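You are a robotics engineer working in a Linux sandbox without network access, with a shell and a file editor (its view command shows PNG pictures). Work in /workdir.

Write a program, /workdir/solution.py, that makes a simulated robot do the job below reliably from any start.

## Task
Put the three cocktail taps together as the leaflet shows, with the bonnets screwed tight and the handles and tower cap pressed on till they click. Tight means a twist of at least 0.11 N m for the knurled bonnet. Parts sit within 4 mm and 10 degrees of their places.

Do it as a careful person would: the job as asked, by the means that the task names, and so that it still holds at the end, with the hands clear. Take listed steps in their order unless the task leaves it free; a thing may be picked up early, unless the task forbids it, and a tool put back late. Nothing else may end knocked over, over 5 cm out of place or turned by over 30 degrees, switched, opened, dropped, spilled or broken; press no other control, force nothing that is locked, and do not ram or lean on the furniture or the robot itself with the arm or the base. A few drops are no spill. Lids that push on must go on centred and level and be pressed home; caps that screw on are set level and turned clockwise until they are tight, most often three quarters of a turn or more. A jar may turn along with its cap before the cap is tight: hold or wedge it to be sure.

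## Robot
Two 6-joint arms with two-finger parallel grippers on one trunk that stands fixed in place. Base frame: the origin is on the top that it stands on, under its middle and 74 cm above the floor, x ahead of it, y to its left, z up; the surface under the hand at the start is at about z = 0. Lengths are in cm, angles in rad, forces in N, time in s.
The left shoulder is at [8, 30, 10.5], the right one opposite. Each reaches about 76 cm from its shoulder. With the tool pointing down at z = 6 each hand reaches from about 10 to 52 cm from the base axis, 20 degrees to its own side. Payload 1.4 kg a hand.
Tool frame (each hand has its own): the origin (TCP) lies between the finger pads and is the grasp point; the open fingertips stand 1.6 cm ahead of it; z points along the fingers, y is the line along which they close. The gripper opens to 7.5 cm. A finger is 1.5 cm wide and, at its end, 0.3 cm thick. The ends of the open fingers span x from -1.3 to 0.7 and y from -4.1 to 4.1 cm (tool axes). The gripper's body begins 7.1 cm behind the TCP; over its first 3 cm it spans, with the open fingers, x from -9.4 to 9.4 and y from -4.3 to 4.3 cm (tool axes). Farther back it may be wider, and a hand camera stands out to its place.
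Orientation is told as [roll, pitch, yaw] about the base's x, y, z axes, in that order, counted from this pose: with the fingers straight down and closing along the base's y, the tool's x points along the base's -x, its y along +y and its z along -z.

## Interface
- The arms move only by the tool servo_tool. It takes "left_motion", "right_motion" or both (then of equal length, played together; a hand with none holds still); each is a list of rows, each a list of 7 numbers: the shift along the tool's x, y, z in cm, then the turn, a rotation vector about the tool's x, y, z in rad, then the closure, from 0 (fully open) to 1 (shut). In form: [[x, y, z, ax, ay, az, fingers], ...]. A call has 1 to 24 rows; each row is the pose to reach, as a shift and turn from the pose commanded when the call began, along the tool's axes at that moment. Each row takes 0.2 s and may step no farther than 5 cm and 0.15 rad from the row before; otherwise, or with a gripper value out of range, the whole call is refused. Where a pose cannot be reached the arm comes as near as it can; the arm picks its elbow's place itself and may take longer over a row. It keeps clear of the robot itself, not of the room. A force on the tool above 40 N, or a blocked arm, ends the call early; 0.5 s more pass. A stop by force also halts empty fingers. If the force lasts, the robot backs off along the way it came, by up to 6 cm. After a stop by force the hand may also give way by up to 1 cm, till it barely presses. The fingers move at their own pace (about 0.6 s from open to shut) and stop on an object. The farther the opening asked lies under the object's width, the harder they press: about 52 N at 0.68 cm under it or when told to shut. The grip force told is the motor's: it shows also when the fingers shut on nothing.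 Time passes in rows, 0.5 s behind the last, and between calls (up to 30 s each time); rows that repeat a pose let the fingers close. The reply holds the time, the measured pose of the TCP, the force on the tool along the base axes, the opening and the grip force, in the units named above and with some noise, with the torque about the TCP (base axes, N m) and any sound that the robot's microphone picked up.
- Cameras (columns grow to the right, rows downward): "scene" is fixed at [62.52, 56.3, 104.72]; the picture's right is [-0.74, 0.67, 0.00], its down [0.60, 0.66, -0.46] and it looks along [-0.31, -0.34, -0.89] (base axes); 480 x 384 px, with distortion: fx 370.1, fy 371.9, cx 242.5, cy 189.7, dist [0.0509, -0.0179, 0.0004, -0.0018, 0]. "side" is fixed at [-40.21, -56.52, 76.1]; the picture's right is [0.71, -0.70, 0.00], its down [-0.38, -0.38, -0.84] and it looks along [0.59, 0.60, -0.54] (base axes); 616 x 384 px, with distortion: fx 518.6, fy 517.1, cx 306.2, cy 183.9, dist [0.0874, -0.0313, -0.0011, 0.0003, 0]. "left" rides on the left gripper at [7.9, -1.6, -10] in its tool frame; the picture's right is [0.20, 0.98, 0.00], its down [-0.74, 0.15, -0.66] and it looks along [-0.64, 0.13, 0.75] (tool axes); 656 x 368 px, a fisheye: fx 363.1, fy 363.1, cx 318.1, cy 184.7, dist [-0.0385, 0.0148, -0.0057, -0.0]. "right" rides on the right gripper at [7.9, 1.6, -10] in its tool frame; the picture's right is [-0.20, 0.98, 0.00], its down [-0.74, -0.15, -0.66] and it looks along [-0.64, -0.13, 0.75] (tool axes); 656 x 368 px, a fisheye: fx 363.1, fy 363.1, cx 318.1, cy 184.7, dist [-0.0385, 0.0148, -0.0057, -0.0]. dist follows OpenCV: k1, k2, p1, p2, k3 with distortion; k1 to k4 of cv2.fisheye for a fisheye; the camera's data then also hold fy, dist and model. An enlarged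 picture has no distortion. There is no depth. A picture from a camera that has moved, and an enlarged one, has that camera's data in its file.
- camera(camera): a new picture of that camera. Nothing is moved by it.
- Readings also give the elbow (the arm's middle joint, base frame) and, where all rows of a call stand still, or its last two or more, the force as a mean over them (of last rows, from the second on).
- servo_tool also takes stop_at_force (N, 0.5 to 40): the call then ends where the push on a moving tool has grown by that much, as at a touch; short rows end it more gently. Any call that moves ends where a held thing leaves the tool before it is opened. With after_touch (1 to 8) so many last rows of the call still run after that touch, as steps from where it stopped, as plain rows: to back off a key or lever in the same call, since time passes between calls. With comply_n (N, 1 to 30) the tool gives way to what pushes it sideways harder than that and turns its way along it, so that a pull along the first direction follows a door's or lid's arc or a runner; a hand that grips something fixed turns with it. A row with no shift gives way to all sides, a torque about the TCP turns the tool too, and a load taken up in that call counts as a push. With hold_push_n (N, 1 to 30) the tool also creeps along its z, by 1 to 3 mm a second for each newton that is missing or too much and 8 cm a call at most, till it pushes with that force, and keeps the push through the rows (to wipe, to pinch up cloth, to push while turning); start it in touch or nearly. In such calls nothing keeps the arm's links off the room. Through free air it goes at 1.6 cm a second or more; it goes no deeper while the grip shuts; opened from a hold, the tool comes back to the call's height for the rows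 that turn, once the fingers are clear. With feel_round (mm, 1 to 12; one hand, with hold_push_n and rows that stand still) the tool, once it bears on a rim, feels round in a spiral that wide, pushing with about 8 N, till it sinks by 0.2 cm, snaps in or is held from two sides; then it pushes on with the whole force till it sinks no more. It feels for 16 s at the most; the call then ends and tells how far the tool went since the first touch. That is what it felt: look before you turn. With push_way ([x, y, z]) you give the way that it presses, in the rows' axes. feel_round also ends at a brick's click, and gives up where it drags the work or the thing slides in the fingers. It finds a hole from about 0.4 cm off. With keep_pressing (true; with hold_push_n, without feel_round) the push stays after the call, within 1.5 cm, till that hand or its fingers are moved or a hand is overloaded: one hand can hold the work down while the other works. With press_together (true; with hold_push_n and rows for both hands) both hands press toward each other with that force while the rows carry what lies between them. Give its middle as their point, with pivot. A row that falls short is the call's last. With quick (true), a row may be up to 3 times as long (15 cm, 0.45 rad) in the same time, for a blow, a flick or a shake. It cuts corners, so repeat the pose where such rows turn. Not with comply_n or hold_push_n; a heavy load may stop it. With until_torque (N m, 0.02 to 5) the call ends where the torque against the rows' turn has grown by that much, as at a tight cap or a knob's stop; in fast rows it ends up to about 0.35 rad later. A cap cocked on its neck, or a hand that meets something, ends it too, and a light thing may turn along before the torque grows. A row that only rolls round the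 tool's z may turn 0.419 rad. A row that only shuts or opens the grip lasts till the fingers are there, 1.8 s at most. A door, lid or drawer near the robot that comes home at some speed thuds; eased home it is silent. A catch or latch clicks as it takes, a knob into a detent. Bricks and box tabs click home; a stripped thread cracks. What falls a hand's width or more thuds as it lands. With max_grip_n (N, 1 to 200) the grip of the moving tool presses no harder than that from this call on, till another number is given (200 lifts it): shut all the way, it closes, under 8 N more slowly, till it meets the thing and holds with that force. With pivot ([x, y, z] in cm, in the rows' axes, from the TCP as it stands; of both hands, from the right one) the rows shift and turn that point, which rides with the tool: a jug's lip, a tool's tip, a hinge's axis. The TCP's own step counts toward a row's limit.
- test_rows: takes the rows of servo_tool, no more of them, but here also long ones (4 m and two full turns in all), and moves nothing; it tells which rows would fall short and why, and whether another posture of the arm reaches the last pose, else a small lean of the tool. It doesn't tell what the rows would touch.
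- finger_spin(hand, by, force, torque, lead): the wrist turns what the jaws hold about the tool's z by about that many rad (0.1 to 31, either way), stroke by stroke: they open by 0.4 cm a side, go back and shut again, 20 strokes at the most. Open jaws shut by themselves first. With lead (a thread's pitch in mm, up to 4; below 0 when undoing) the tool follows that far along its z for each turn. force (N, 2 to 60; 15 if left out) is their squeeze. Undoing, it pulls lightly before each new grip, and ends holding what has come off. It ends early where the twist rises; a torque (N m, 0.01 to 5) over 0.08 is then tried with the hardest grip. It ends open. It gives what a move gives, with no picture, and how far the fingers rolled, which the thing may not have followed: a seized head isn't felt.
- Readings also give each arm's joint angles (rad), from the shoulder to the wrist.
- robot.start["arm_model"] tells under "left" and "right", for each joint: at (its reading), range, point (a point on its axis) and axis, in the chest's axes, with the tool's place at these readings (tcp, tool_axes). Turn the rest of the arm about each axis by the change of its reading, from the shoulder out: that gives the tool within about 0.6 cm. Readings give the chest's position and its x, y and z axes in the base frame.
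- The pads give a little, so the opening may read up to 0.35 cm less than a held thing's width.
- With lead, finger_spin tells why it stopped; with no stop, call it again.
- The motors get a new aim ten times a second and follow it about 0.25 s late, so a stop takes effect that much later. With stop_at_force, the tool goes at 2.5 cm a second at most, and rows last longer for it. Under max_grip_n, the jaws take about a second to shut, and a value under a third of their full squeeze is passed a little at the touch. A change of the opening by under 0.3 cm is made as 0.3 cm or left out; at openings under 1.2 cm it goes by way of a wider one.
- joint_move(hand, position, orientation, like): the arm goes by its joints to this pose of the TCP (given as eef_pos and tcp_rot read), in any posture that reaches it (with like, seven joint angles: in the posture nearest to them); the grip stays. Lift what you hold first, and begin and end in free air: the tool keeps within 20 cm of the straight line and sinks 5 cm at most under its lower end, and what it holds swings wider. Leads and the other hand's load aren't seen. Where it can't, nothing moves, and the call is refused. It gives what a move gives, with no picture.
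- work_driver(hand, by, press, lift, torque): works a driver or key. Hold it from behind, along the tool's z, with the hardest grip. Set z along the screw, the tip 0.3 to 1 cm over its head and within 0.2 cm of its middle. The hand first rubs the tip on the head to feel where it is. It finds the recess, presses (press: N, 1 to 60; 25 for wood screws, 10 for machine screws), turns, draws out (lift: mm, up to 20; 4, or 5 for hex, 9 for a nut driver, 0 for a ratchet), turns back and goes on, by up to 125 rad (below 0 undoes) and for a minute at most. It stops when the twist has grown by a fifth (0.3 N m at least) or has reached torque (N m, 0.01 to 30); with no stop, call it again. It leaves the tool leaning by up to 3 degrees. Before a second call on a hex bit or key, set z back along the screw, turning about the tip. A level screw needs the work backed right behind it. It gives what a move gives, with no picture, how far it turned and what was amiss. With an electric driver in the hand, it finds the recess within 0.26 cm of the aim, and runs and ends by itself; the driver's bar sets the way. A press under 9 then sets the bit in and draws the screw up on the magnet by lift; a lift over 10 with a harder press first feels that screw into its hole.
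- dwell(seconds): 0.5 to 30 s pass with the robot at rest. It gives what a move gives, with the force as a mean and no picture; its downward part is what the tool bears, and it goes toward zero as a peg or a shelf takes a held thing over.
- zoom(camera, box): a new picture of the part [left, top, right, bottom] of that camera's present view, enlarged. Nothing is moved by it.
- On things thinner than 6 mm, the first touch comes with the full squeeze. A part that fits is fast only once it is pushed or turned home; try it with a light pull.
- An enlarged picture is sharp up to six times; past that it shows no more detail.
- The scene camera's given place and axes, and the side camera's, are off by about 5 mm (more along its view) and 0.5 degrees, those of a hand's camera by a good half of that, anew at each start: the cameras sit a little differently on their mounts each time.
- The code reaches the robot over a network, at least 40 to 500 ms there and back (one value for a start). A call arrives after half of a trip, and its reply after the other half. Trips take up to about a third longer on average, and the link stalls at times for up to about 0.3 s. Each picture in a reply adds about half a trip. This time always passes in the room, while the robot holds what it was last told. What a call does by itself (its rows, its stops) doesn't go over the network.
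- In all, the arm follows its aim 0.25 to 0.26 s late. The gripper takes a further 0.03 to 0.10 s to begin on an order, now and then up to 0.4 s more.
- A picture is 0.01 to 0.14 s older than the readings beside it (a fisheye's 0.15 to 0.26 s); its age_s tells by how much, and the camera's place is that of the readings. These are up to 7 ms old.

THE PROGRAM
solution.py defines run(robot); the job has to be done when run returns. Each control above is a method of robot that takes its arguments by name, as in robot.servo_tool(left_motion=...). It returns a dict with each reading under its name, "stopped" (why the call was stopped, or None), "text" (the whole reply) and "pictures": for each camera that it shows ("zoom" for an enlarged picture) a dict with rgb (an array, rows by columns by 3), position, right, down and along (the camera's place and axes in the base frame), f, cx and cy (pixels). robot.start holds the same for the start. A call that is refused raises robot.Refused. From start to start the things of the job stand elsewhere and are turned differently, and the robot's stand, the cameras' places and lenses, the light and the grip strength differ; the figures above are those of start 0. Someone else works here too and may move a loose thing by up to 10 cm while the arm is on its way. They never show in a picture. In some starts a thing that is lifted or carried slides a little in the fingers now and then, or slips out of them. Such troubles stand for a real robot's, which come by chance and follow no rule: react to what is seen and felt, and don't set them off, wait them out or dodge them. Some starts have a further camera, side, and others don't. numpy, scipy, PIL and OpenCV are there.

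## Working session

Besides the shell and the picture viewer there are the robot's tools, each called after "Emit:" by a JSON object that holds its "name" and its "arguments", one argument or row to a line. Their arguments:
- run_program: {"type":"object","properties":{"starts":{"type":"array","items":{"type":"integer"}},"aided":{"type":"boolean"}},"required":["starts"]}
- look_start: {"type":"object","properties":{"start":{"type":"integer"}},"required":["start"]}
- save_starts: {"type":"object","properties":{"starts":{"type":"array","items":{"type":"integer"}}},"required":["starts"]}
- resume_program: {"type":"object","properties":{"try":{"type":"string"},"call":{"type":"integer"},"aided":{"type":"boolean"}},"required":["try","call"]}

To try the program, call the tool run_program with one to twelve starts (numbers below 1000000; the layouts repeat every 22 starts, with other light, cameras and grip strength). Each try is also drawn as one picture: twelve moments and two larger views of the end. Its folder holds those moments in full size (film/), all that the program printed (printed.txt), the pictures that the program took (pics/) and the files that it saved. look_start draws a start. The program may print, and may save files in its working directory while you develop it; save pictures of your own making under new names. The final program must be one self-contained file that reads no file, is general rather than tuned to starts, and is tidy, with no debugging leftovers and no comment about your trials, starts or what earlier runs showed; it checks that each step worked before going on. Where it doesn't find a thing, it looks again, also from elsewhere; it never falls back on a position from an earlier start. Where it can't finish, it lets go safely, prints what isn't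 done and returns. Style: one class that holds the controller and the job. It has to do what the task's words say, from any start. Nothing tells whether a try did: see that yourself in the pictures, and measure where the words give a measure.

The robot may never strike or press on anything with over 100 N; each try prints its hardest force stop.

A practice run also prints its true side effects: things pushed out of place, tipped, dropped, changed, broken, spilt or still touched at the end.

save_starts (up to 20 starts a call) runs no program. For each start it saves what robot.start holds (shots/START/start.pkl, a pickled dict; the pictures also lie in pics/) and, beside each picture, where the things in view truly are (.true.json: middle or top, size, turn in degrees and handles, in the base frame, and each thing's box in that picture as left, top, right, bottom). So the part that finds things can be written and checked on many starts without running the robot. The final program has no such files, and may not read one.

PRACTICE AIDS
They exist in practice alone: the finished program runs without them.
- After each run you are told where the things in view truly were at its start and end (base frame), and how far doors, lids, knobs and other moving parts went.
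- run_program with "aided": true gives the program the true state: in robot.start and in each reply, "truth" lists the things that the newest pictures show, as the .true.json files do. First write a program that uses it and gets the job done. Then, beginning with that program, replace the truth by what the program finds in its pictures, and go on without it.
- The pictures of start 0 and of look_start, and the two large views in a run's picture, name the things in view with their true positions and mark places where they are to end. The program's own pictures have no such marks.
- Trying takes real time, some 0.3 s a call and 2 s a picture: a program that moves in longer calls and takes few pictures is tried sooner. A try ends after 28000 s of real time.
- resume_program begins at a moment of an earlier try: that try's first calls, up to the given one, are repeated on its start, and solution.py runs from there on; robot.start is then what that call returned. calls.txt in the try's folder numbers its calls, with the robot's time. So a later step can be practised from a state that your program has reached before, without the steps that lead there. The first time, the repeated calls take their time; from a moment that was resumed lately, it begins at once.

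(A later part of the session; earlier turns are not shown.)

View /workdir/view/a.png

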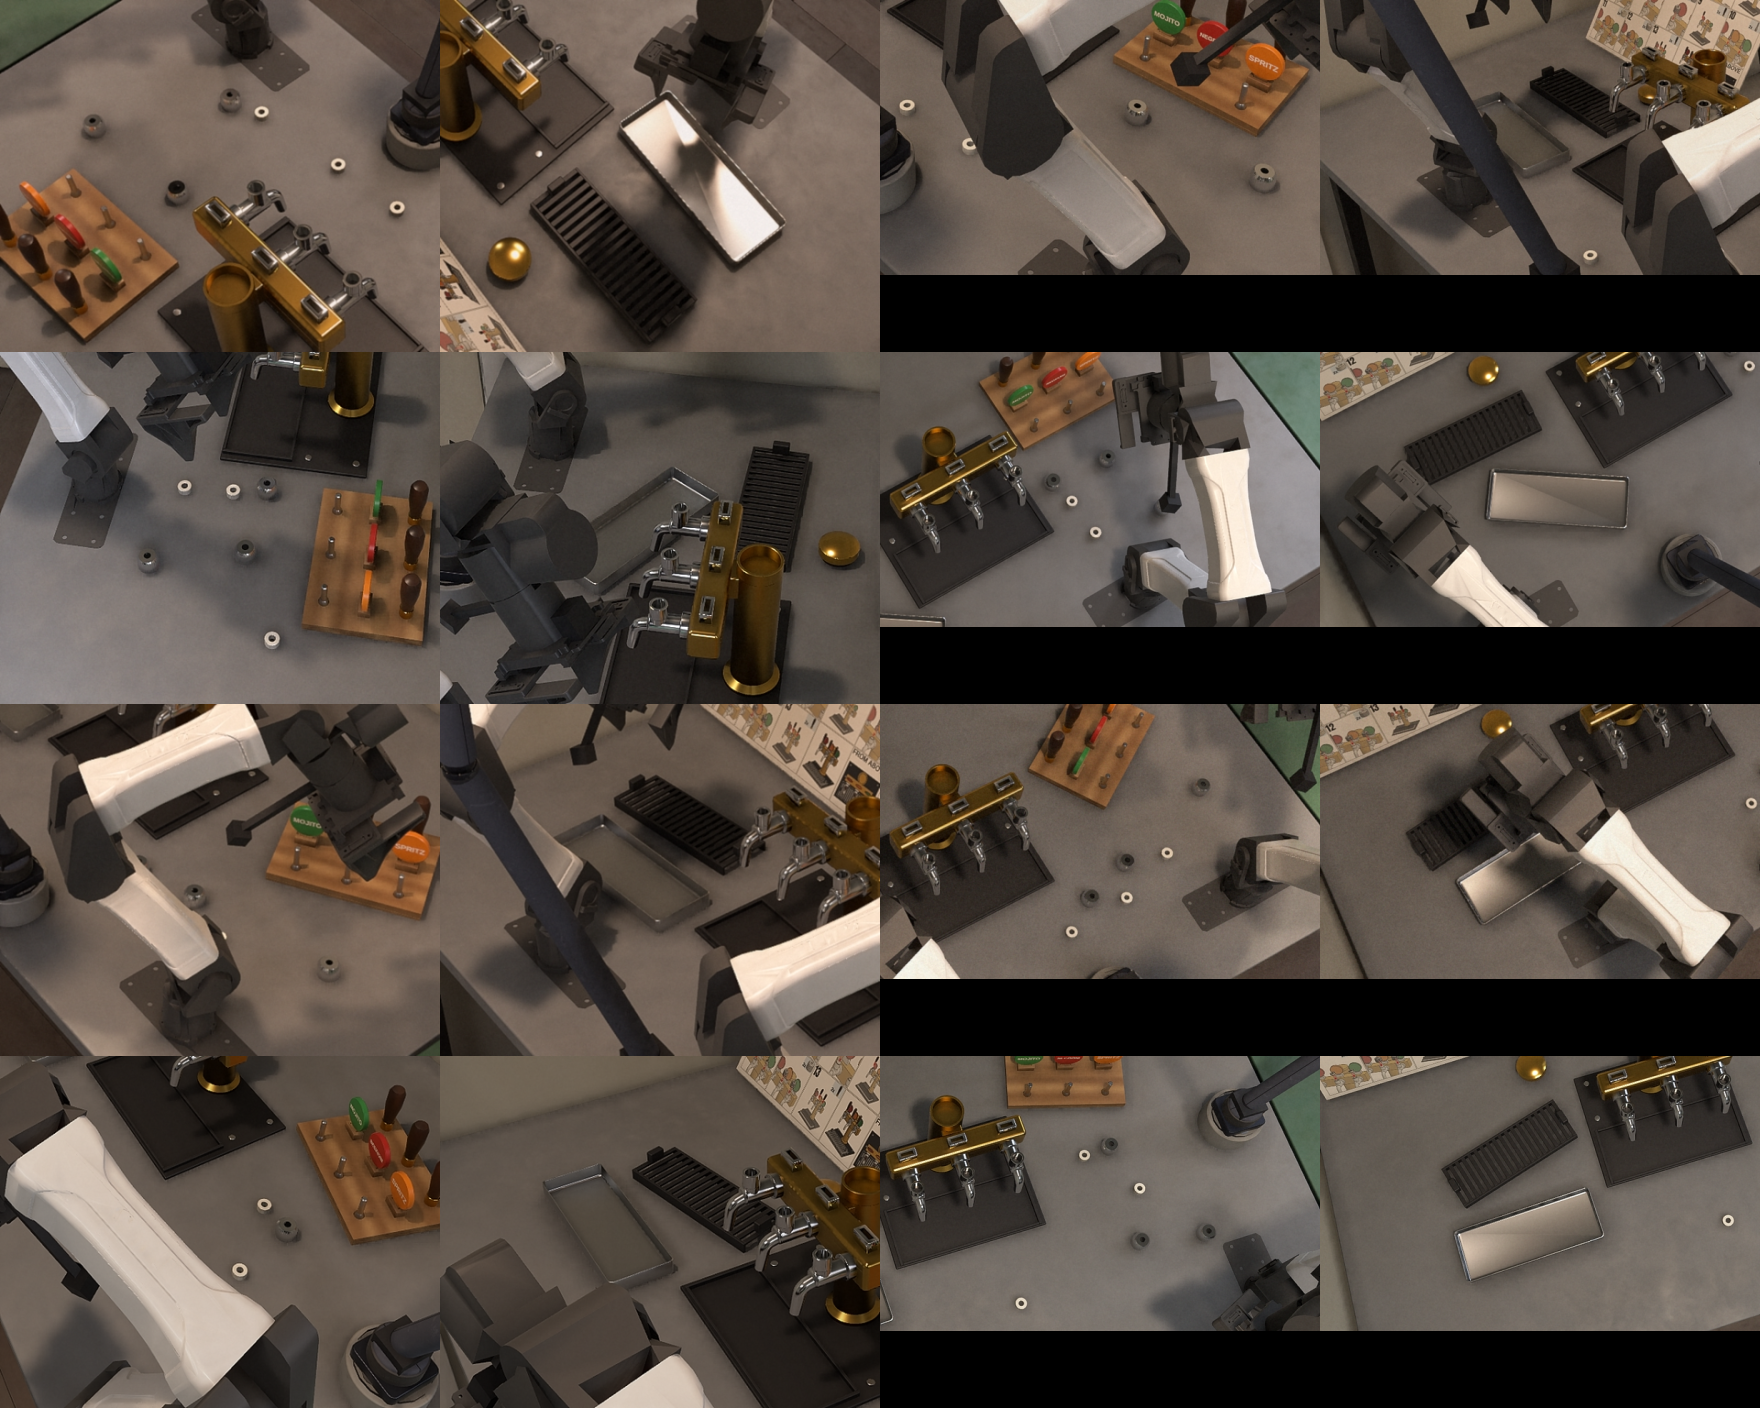

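```bash
cd /workdir && ls && wc -l src/* && cat params.json && cat src/a_geom.py src/b_vision.py
```

```text
build.py
chk1.py
dev.py
devrun.py
ed.py
f1.py
f2.py
f3.py
f4.py
f5.py
g1.py
g2.py
kin.py
lib0.py
mk.sh
old
params.json
pics
refine.py
runs
shots
show.py
solution.py
src
start0
t1.pkl
t1.py
t2.pkl
t2.py
t3.py
t3_3.pkl
t3_6.pkl
tile.py
tower.py
towers.pkl
view
vis.py
x1.py
x2.py
x3.py
  191 src/a_geom.py
  271 src/b_vision.py
  133 src/c_shapes.py
  207 src/d_motion.py
  135 src/e_look.py
  141 src/f_work.py
 1078 total
{"t0x": 0.5417, "t0z": 1.5317999999999998, "b0x": -0.633, "b0z": 1.4764, "a0x": 0.5823999999999999, "a0y": 0.2748, "a0z": 1.6021999999999998, "a1x": 0.5969, "a1y": 0.7706, "a1z": -1.1898, "a2x": 0.6053, "a2y": 2.0352, "a2z": -4.2201, "b1x": -1.2809, "b1y": -0.0145, "b1z": 0.6727000000000001, "b2x": -4.2947, "b2y": 0.1674, "b2z": -2.7293000000000003, "sp": 7.8, "fx": -10.027, "fz": 19.4, "fro": 0.999, "fri": 0.667, "sx": -4.795, "sz": 19.999, "sw": 0.685, "sl": 1.381, "hw": 0.272, "hl": 0.916, "colz": 19.965, "cr": 2.577, "cri": 2.218, "bx0": -6.561, "bx1": -3.041, "by": 10.753, "bz0": 14.701, "bz1": 18.513, "br": 0.414, "px0": -17.2755, "px1": 3.7035, "py": 13.5372, "pz": 0.372, "wx0": -4.7223, "wx1": 2.1508, "wy": 11.5453, "wz": 0.6, "wr": 0.48, "fr": 3.4433, "footz": 1.0556, "az": 16.4, "ar": 1.1, "seatx": -12.1, "seata": 4.68, "seatb": 12.1867, "seatz": 1.2237, "sp0x": -12.6455, "sp1x": -13.0275, "sp0r": 0.507, "sp1r": 0.4601, "dr": 2.4938, "dt": 0.3093, "dz": 4.0188, "tabw": 0.88, "tabt": 0.2, "tabb": 0.8, "tabz": 0, "rx0": 7.5, "rx1": 7.5, "ry": 10.5, "rx2": 7.5, "rx3": 7.5, "ry2": 10.5, "holdz": 2.7, "traya": 4.5, "trayb": 12, "trayc": 4.3, "trayd": 11.8, "trayz": 0.15, "ga": 4.05, "gb": 11.5, "gh": 1.8, "gta": 1.3, "gtb": 0.6, "gtz": 3.2, "gty":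 10.8, "c0r": 2.2231, "c0z": 0.8469, "c1r": 2.7, "c1z": 1.9551, "c2r": 1.7979, "c2z": 2.5909, "c3z": 2.9, "l0r": 0.55, "l1r": 0.6549, "l1z": 0.1, "l2z": 1.1886, "l2r": 0.4032, "l3z": 1.5549, "l4z": 4.4844, "l3r": 0.2769, "ur": 0.95, "uz": 0.94, "ur2": 0.89, "uz0": 0.06, "uh": 0.5, "nr": 1.45, "nz": 1.7136, "nr2": 1.106, "nz0": 0.05, "nh": 0.4676, "h0r": 0.8549, "h0z": 1.7273, "h1r": 0.7077, "h2r": 1.0058, "h2z": 4, "h3r": 1.1773, "h3z": 5.0971, "h4r": 1.1892, "h4z": 7.3394, "h5r": 0.8545, "pz0": 0, "pr": 0.2599, "uH": 1.0}"""Assembles three cocktail taps on their tower, in the order of the leaflet.

Lengths are in cm, angles in rad unless a name says otherwise. Poses are 4 x 4 matrices.
The world frame stands on the table under the tower's column: x to the tower's back,
y to its left, z up. Things are found by fitting the edges of their shapes to pictures.
"""
from itertools import product
from types import SimpleNamespace as Record

import cv2
import numpy as np
from numpy.linalg import inv, norm
from scipy.optimize import least_squares
from scipy.spatial import ConvexHull
from scipy.spatial.distance import cdist
from scipy.spatial.transform import Rotation

X, Y, Z = np.eye(3)
DEG = np.pi / 180


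# ---------------------------------------------------------------- poses

def shift(x=0.0, y=0.0, z=0.0):
    M = np.eye(4)
    M[:3, 3] = x, y, z
    return M


def turn(axis, angle):
    """Turn about coordinate axis 0, 1 or 2; the angle may be an array."""
    angle = np.asarray(angle, float)
    M = np.broadcast_to(np.eye(4), angle.shape + (4, 4)).copy()
    i, j = (axis + 1) % 3, (axis + 2) % 3
    M[..., i, i] = M[..., j, j] = np.cos(angle)
    M[..., j, i] = np.sin(angle)
    M[..., i, j] = -np.sin(angle)
    return M


def twist(v):
    """Pose of a shift and a rotation vector."""
    M = shift(*v[:3])
    M[:3, :3] = cv2.Rodrigues(np.array(v[3:], float))[0]
    return M


def untwist(M):
    return np.concatenate([M[..., :3, 3], Rotation.from_matrix(M[..., :3, :3]).as_rotvec()], -1)


def apply(M, points):
    return np.asarray(points, float) @ M[:3, :3].T + M[:3, 3]


def heading(M):
    return np.arctan2(M[1, 0], M[0, 0])


def levelled(M, z):
    """The upright pose at height z that is nearest to M."""
    return shift(M[0, 3], M[1, 3], z) @ turn(2, heading(M))


def pointing(tilt, yaw):
    """Tool axes that point down and lean forward by tilt, facing yaw (both in degrees)."""
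    return turn(2, np.multiply(yaw, DEG)) @ turn(1, np.pi - np.multiply(tilt, DEG))


def line(A, B, step=0.5, angle=0.04):
    """Poses on the straight way from A to B, both included."""
    v = untwist(inv(A) @ B)
    n = max(1, int(np.ceil(max(norm(v[:3]) / step, norm(v[3:]) / angle))))
    return np.array([A @ twist(v * k / n) for k in range(n + 1)])


# ---------------------------------------------------------------- arm

SIDE = {"left": 1, "right": -1}
SHOULDER, UPPER_ARM, FOREARM, WRIST, TOOL = (2.0, 0.0, 10.5), 26.40, 25.22, 7.39, (4.35, 0.0, 16.67)
LIMITS = np.array([[-2.0, -1.535, 0.1, -1.29, -1.53, -2.055], [2.0, 2.05, 2.81, 1.775, 1.53, 2.055]])
LEVERS = np.array([45.0, 45.0, 35.0, 25.0, 20.0, 14.0])     # how far each joint's turn moves the hand
# An arm's flaws: shift and turn of its foot, offsets of joints two to six, sag of joints two to five per N m.
USUAL_FLAWS = np.r_[[0.0] * 11, 0.06 * DEG, 0.12 * DEG, 0.4 * DEG, 0.5 * DEG]
FLAW_SPREAD = np.r_[1.5, 1.5, 0.8, 0.015, 0.015, 0.05, [0.04] * 5, 0.05 * DEG, 0.08 * DEG, 0.2 * DEG, 0.3 * DEG]


def chain(q):
    """Frames of the six joints and the tool, in the arm's own frame, for joint angles q."""
    q = np.asarray(q)
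    links = (np.eye(4), shift(*SHOULDER), shift(z=UPPER_ARM), shift(z=FOREARM), shift(z=WRIST), np.eye(4))
    frames = [np.eye(4)]
    for i, (link, axis) in enumerate(zip(links, (2, 1, 1, 1, 0, 2))):
        frames.append(frames[-1] @ link @ turn(axis, q[..., i]))
    return frames[1:] + [frames[-1] @ shift(*TOOL)]


def solve_joints(M):
    """Joint angles for tool poses in the arm's own frame; NaN where they are too far."""
    R = M[..., :3, :3]
    wrist = M[..., :3, 3] - R @ TOOL
    swing = np.arctan2(wrist[..., 1], wrist[..., 0])
    R = turn(2, -swing)[..., :3, :3] @ R
    pitch = np.arctan2(-R[..., 0, 2], -R[..., 2, 2]) + np.pi
    r = np.hypot(wrist[..., 0], wrist[..., 1]) - SHOULDER[0] - WRIST * np.sin(pitch)
    z = wrist[..., 2] - SHOULDER[2] - WRIST * np.cos(pitch)
    c = (r * r + z * z - UPPER_ARM ** 2 - FOREARM ** 2) / (2 * UPPER_ARM * FOREARM)
    elbow = np.arccos(np.where(np.abs(c) <= 1, c, np.nan))
    lift = np.arctan2(r, z) - np.arctan2(FOREARM * np.sin(elbow), UPPER_ARM + FOREARM * np.cos(elbow))
    return np.stack([swing, lift, elbow, pitch - lift - elbow, -np.arcsin(np.clip(R[..., 1, 2], -1, 1)),
                     np.arctan2(R[..., 1, 0], R[..., 1, 1])], -1)


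def gravity_torques(q):
    """What the links' weight asks of joints two to five (N m)."""
    F = chain(q)
    at = [f[..., :3, 3] for f in F]
    masses = ((1, (at[1] + at[2]) / 2, 1.3), (2, (at[2] + at[3]) / 2, 1.0), (3, at[4], 0.4),
              (4, (F[6] @ [-3.5, 0, -12, 1])[..., :3], 1.05))
    return np.stack([sum((F[i][..., :3, axis] * np.cross(c - at[i], -0.098 * m * Z)).sum(-1)
                         for j, c, m in masses if j >= i)
                     for i, axis in ((1, 1), (2, 1), (3, 1), (4, 0))], -1)


def read_pose(reply, hand):
    """The tool's pose as read, in the arm's own frame."""
    M = shift(*(np.array(reply[hand + "_eef_pos"]) - [6, 30 * SIDE[hand], 0]))
    M[:3, :3] = Rotation.from_euler("xyz", reply[hand + "_tcp_rot"]).as_matrix() @ np.diag([-1.0, 1.0, -1.0])
    return M


def hand_balls(hand, width):
    """Balls (x, y, z, radius) in the tool frame that make up the gripper."""
    finger = [(x, y, z, r) for xs, y, z, r in (
        ((0.3, -0.45), 0.15, 1.4, 0.2), ((0.2, -0.5, -1.2), 0.22, 0.6, 0.3), ((0.1, -1, -2.1), 0.35, -0.7, 0.42),
        ((-0.1, -1.7, -3.3), 0.75, -2.2, 0.7), ((-0.4, -2.3, -4.4), 1.25, -3.8, 1.0),
        ((-0.6, -3.2, -6, -8.5), 1.4, -5.5, 1.2)) for x in xs]
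    s = -SIDE[hand]
    return np.array([(x, k * (y + width / 2), z, r) for k in (1, -1) for x, y, z, r in finger]
                    + [(x, y, -7.4, 1.65) for x in (-8.4, -6.5, -4.5, -2.6, -0.7) for y in (-2.9, 0, 2.9)]
                    + [(-4.35, 0, z, 3.1) for z in (-10.5, -13, -15.5, -18)]
                    + [(x, s * x / 5, -12, 0.9) for x in (-0.5, 1.5, 3.5, 5.5)] + [(8.35, s * 1.6, -10.9, 1.7)])


FINGER_BALLS = 36
LINK_BALLS = {1: [(0, 0, z, 4.0) for z in (16, 21, 26)],
              2: [(-2, 0, z, 4.5) for z in (4, 9, 14, 19)],
              3: [(0, 0, 0, 3.6), (-4.5, 0, 2.5, 3.0), (-6.0, 0, WRIST, 3.4)]}


# ---------------------------------------------------------------- convex solids, as rows (normal, offset)

def block(lo, hi):
    return np.c_[np.vstack([np.eye(3), -np.eye(3)]), np.r_[hi, -np.array(lo)]]


def cone(r0, z0, r1, z1, n=12):
    t = np.arange(n) * 2 * np.pi / n
    slope = (r1 - r0) / (z1 - z0)
    sides = np.c_[np.cos(t), np.sin(t), np.tile([-slope, r0 * np.cos(np.pi / n) - slope * z0], (n, 1))]
    return np.vstack([sides / np.hypot(1, slope), [0, 0, 1, z1], [0, 0, -1, -z0]])


def moved(M, solids):
    return [np.c_[S[:, :3] @ M[:3, :3].T, S[:, 3] + S[:, :3] @ M[:3, :3].T @ M[:3, 3]] for S in solids]


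def rod(a, b, r, n=10):
    d = np.subtract(b, a)
    M = shift(*a) @ turn(2, np.arctan2(d[1], d[0])) @ turn(1, np.arccos(d[2] / norm(d)))
    return moved(M, [cone(r, 0, r, norm(d), n)])[0]


def distance(points, solids):
    """How far each point is from the nearest solid, or a little less."""
    S = np.vstack(solids)
    first = np.cumsum([0] + [len(s) for s in solids[:-1]])
    return np.maximum.reduceat(points @ S[:, :3].T - S[:, 3], first, 1).min(1)


def hidden(points, eye, solids, slack=0.04):
    """Which points lie behind a solid, seen from eye."""
    if not solids:
        return np.zeros(len(points), bool)
    S = np.vstack(solids)
    first = np.cumsum([0] + [len(s) for s in solids[:-1]])
    along = (eye - points) @ S[:, :3].T
    t = (S[:, 3] - slack - points @ S[:, :3].T) / np.where(np.abs(along) < 1e-9, 1e-9, along)
    enter = np.maximum.reduceat(np.where(along < -1e-9, t, 0), first, 1)
    leave = np.minimum.reduceat(np.where(along >= -1e-9, t, 1), first, 1)
    return (np.maximum(enter, 0) < np.minimum(leave, 1)).any(1)


# ---------------------------------------------------------------- shapes and their edges

def shape(solids=(), lines=(), rings=(), cones=(), paint=()):
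    """lines: (a, b); rings: (middle, axis, r, the normals (outward, along) of the two faces that meet there);
    cones, seen by their outline: (a, b, ra, rb); paint: (colour, point)."""
    return Record(solids=list(solids), lines=list(lines), rings=list(rings), cones=list(cones), paint=list(paint))


def joined(*parts):
    """One shape of several (pose, shape)."""
    whole = shape()
    for M, s in parts:
        whole.solids += moved(M, s.solids)
        whole.lines += [apply(M, ends) for ends in s.lines]
        whole.rings += [(apply(M, c), M[:3, :3] @ axis, *rest) for c, axis, *rest in s.rings]
        whole.cones += [(apply(M, a), apply(M, b), ra, rb) for a, b, ra, rb in s.cones]
        whole.paint += [(colour, apply(M, p)) for colour, p in s.paint]
    return whole


def lathe(profile, paint=()):
    """A shape turned about z. Its profile of (r, z) runs up the outside and in over the top."""
    profile = np.array(profile, float)
    normals = np.diff(profile, axis=0)[:, ::-1] * [1, -1]
    normals /= norm(normals, axis=1, keepdims=True)
    rising = [(a, b) for a, b in zip(profile, profile[1:]) if b[1] > a[1]]
    return shape(solids=[cone(*a, *b) for a, b in rising],
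                 rings=[(Z * z, Z, r, (m, n)) for (r, z), m, n in zip(profile[1:], normals, normals[1:]) if m @ n < 0.87],
                 cones=[(Z * a[1], Z * b[1], a[0], b[0]) for a, b in rising], paint=paint)


def ring(middle, r):
    return middle, Z, r, ((0, 1), (0, 1))


def frame(x0, x1, y0, y1, z):
    corners = [(x0, y0, z), (x1, y0, z), (x1, y1, z), (x0, y1, z)]
    return list(zip(corners, corners[1:] + corners[:1]))


def rounded(lo, hi, r):
    """A block with rounded edges."""
    B = block(lo, hi)
    bevels = [np.r_[B[i, :3] + B[j, :3], B[i, 3] + B[j, 3] - 0.6 * r] * 0.5 ** 0.5
              for i in range(6) for j in range(i) if i % 3 != j % 3]
    corners = list(product(*zip(np.add(lo, r), np.subtract(hi, r))))
    return shape(solids=[np.vstack([B] + bevels)],
                 cones=[(a, b, r, r) for a, b in product(corners, corners)
                        if a < b and np.not_equal(a, b).sum() == 1])


def edges(s, eye, step):
    """Points along the shape's edges and outlines as seen from eye, and their directions."""
    lines = np.reshape(s.lines, (-1, 2, 3))
    if s.cones:
        a, b, ra, rb = (np.array(v, float).reshape(len(v), -1) for v in zip(*s.cones))
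        length = norm(b - a, axis=1, keepdims=True)
        d = (b - a) / length
        height = ((eye - a) * d).sum(1, keepdims=True)
        u = eye - a - height * d
        far = norm(u, axis=1, keepdims=True) + 1e-9
        c = (ra + (rb - ra) * height / length) / far
        for k in (1, -1):
            w = (c * u + k * np.sqrt(np.maximum(1 - c * c, 0)) * np.cross(d, u)) / far
            lines = np.vstack([lines, np.stack([a + ra * w, b + rb * w], 1)[np.abs(c[:, 0]) < 0.98]])

    def spread(lengths):
        n = np.maximum(np.round(lengths / step), 1).astype(int)
        i = np.repeat(np.arange(len(n)), n)
        return i, ((np.arange(len(i)) - (np.cumsum(n) - n)[i] + 0.5) / n[i])[:, None]

    d = lines[:, 1] - lines[:, 0]
    i, t = spread(norm(d, axis=1))
    points, ways = lines[i, 0] + t * d[i], d[i]
    if s.rings:
        middle, axis, r, faces = (np.array(v, float) for v in zip(*s.rings))
        u = np.cross(axis, Y)
        u /= norm(u, axis=1, keepdims=True)
        i, t = spread(2 * np.pi * r)
        out = np.cos(2 * np.pi * t) * u[i] + np.sin(2 * np.pi * t) * np.cross(axis, u)[i]
        rim = middle[i] + r[i, None] * out
        facing = (faces[i] @ np.stack([out, axis[i]], 1) @ (eye - rim)[..., None]).max((1, 2)) > 0
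        points, ways = np.vstack([points, rim[facing]]), np.vstack([ways, np.cross(axis[i], out)[facing]])
    return points, ways / norm(ways, axis=1, keepdims=True)


# ---------------------------------------------------------------- pictures

def make_view(picture):
    """A pinhole picture with the camera's pose in the base frame."""
    C = shift(*picture["position"])
    C[:3, :3] = Rotation.from_matrix(np.array([picture[k] for k in ("right", "down", "along")]).T).as_matrix()
    rgb = cv2.GaussianBlur(np.ascontiguousarray(picture["rgb"]).astype(np.float32), (0, 0), 0.6)
    return Record(rgb=rgb, tone=np.sqrt(rgb + 4), f=picture["f"], middle=np.array([picture["cx"], picture["cy"]]),
                  size=np.array(rgb.shape[1::-1]), pose=C, arm=None, screens=[], maps={})


def project(view, points):
    return view.middle + view.f * points[..., :2] / np.maximum(points[..., 2:], 1e-3)


def outline(s, M, view, spacing, clip=True):
    """The shape's edge points that show in the view: in its own frame, in the camera's,
    in pixels, and their normals in the picture."""
    N = inv(view.pose) @ M
    eye = inv(N)[:3, 3]
    P, D = edges(s, eye, spacing * norm(eye) / view.f)
    Q = apply(N, P)
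    uv = project(view, Q)
    ok = Q[:, 2] > 2
    if clip:
        ok &= ((uv > 3) & (uv < view.size - 4)).all(1)
    ok[ok] = ~hidden(P[ok], eye, s.solids + moved(inv(M), view.screens))
    tangent = project(view, Q[ok] + 0.01 * D[ok] @ N[:3, :3].T) - uv[ok]
    tangent /= norm(tangent, axis=1, keepdims=True) + 1e-12
    return P[ok], Q[ok], uv[ok], tangent[:, ::-1] * [1, -1]


def edge_peaks(view, uv, normal, reach):
    """Offsets along the normals at which the picture has edges, and their weights."""
    k = np.arange(-reach - 1, reach + 1.01, 0.5)
    across = uv[:, None] + k[None, :, None] * normal[:, None]
    profile = 0
    for t in range(-2, 3):
        at = (across + t * (normal[:, ::-1] * [1, -1])[:, None]).astype(np.float32)
        profile = profile + cv2.remap(view.tone, at, None, cv2.INTER_LINEAR, borderMode=cv2.BORDER_REPLICATE) / 5
    slope = norm(profile[:, 2:] - profile[:, :-2], axis=2)
    a, b, c = slope[:, :-2], slope[:, 1:-1], slope[:, 2:]
    peak = (b > a) & (b >= c) & (b > 0.12)
    offset = k[2:-2] + 0.25 * (a - c) / np.where(peak, a - 2 * b + c, -1e9)
    return offset, np.where(peak, b * b / (b * b + 0.25), 0)


def fit(s, M, views, spread, widths=(6, 3, 1.5, 0.8), pivot=np.eye(4)):
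    """Moves a shape from pose M till its edges lie on those of the pictures. spread tells how far
    it may shift and turn about the pivot. Gives the pose, the share of the edges that was
    found, and how firmly the pictures fix the pose (an information matrix)."""
    prior = np.diag(np.square(2.0 / np.array(spread)))
    origin = inv(M @ pivot)
    for width in widths:
        rows = []
        for view in views:
            P, Q, uv, normal = outline(s, M, view, 5)
            if len(P):
                g = view.f / Q[:, 2:] * np.c_[normal, -(normal * Q[:, :2]).sum(1) / Q[:, 2]]
                g = g @ (inv(view.pose) @ M @ pivot)[:3, :3]
                rows.append((np.c_[g, np.cross(apply(inv(pivot), P), g)],
                             *edge_peaks(view, uv, normal, int(3 * width + 2))))
        if sum(len(r[0]) for r in rows) < 12:
            return Record(pose=M, match=0.0, info=np.zeros((6, 6)), count=0)
        J, offset, weight = (np.vstack(v) for v in zip(*rows))
        so_far, x = untwist(origin @ M @ pivot), np.zeros(6)
        for _ in range(8):
            near = weight * np.exp(-0.5 * ((offset - (J @ x)[:, None]) / width) ** 2)
            total = near.sum(1)
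            found = total / (total + 0.15)
            info = J.T @ (J * found[:, None])
            x = np.linalg.solve(info + prior * width,
                                J.T @ ((near * offset).sum(1) / (total + 0.15)) - width * prior @ so_far)
        M = M @ pivot @ twist(x) @ inv(pivot)
    return Record(pose=M, match=found.mean(), info=info / 4, count=len(found))


def edge_maps(view, radius):
    """For eight directions, how much more than usual an edge runs that way within radius of each pixel."""
    if "edges" not in view.maps:
        gx, gy = (cv2.Sobel(view.tone, -1, *d) / 8 for d in ((1, 0), (0, 1)))
        xx, xy, yy = (cv2.GaussianBlur(v.sum(2), (0, 0), 1) for v in (gx * gx, gx * gy, gy * gy))
        across = [xx * np.cos(a) ** 2 + xy * np.sin(2 * a) + yy * np.sin(a) ** 2 for a in np.arange(8) * np.pi / 8]
        view.maps["edges"] = [np.maximum(v - 4 * (xx + yy - v), 0) / (xx + yy + 0.12) for v in across]
    if radius not in view.maps:
        disc = cv2.getStructuringElement(cv2.MORPH_ELLIPSE, (2 * radius + 1,) * 2)
        maps = np.array([cv2.GaussianBlur(cv2.dilate(m, disc), (0, 0), 0.5 * radius + 0.3)
                         for m in view.maps["edges"]])
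        usual = cv2.blur(maps.mean(0), (8 * radius + 9,) * 2)
        view.maps[radius] = np.pad(maps - usual, ((0, 0), (1, 1), (1, 1))).astype(np.float16)
    return view.maps[radius]


def colour_map(view, colour):
    """How much each pixel looks like the colour, from 0 to 1."""
    if "hues" not in view.maps:
        rgb = view.rgb + 6
        light = rgb.sum(2)
        grey = np.median((rgb / light[..., None])[::4, ::4].reshape(-1, 3), 0)
        r, g, b = np.moveaxis(rgb / np.clip(grey, (0.32, 0.32, 0.26), (0.41, 0.345, 0.35)), 2, 0)
        small = cv2.resize(light / 3, None, fx=0.125, fy=0.125, interpolation=cv2.INTER_AREA)
        around = cv2.resize(cv2.medianBlur(small.clip(0, 255).astype(np.uint8), 41), light.shape[::-1]) + 1.0
        view.maps["hues"] = (r - b) / (r + b), (r - g) / (r + g), light / 3 / around
    if colour not in view.maps:
        warm, red, bright = view.maps["hues"]

        def rise(v, lo, hi):
            return np.clip((v - lo) / (hi - lo), 0, 1)

        view.maps[colour] = np.pad({
            "brass": lambda: rise(warm, 0.12, 0.3) * rise(red, 0.24, 0.16) * rise(red, -0.04, 0.02),
            "wood": lambda: rise(warm, 0.08, 0.18) * rise(red, 0.02, 0.07) * rise(red, 0.3, 0.22),
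            "red": lambda: rise(red, 0.3, 0.4),
            "orange": lambda: rise(warm, 0.3, 0.45) * rise(red, 0.1, 0.16) * rise(red, 0.4, 0.32),
            "green": lambda: rise(red, -0.12, -0.22),
            "dark": lambda: rise(bright, 0.85, 0.6) * rise(warm, 0.25, 0.15),
            "white": lambda: rise(bright, 1.15, 1.4) * rise(warm, 0.2, 0.1)}[colour](), 1)
    return view.maps[colour]


def pixels(view, points, offsets):
    """Rows and columns, in a map with a border, of camera points shifted by each of the offsets."""
    uv = project(view, points + (offsets @ view.pose[:3, :3])[:, None])
    uv = np.clip(uv + 1.5, 0, view.size + 1).astype(int)
    return uv[..., 1], uv[..., 0]


def painted(s, M, view, offsets=np.zeros((1, 3))):
    """How well the picture has the shape's colours at pose M shifted by each of the offsets."""
    if not s.paint:
        return np.zeros(len(offsets))
    colours, P = (np.array(v) for v in zip(*s.paint))
    N = inv(view.pose) @ M
    shown = ~hidden(P, inv(N)[:3, 3], s.solids + moved(inv(M), view.screens), 0.25)
    kinds = set(colours[shown])
    return sum((colour_map(view, c)[pixels(view, apply(N, P[shown & (colours == c)]), offsets)].mean(1)
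                for c in kinds), np.zeros(len(offsets))) / max(len(kinds), 1)


def scores(s, M, views, offsets, step):
    """How well the shape fits the pictures at pose M shifted by each of the offsets, which lie step apart."""
    total = np.zeros(len(offsets))
    for view in views:
        P, Q, _, normal = outline(s, M, view, 5, clip=False)
        if len(P) < 6:
            continue
        few = slice(None, None, 1 + len(P) // 200)
        radius = int(2 ** np.clip(np.round(np.log2(0.5 * step * view.f / norm(Q.mean(0)))), 0, 4))
        way = np.round(np.arctan2(normal[few, 1], normal[few, 0]) / (np.pi / 8)).astype(int) % 8
        total += edge_maps(view, radius)[(way, *pixels(view, Q[few], offsets))].mean(1, dtype=np.float32)
        total += 0.3 * painted(s, M, view, offsets)
    return total


def square(half, step):
    steps = np.arange(-round(half / step), round(half / step) + 1) * step
    return np.array([(x, y, 0.0) for x in steps for y in steps])


def search(s, poses, views, offsets, step, count=1, apart=3.0):
    """The best places of a shape, shifted from any of the poses by any of the offsets: (score, pose)."""
    table = np.array([scores(s, M, views, offsets, step) for M in poses])
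    places = np.array([M[:3, 3] + offsets for M in poses])
    found = []
    for _ in range(count):
        i, j = np.unravel_index(table.argmax(), table.shape)
        found.append((table[i, j], shift(*offsets[j]) @ poses[i]))
        table[norm(places - places[i, j], axis=2) < apart] = -9
    return found


def track(s, poses, view, reach, spread, pivot, level=False):
    """Fits a shape that lies within reach of one of the poses, shifted level or else across the view."""
    ray = (poses[0] @ pivot)[:3, 3] - view.pose[:3, 3]
    scale = view.f / norm(ray)
    step = max(reach / 14, 3 / scale)
    offsets = square(reach, step)
    if not level:
        across = np.cross(ray, view.pose[:3, 0])
        offsets = offsets[:, :2] @ [v / norm(v) for v in (across, np.cross(ray, across))]
    starts = [M for _, M in search(s, poses, [view], offsets, step, 3, 2.5 * step)]
    widths = np.geomspace(0.9 * step * scale, 0.9, 6)
    return max((fit(s, M, [view], spread, widths, pivot) for M in starts), key=lambda seen: seen.match)
```

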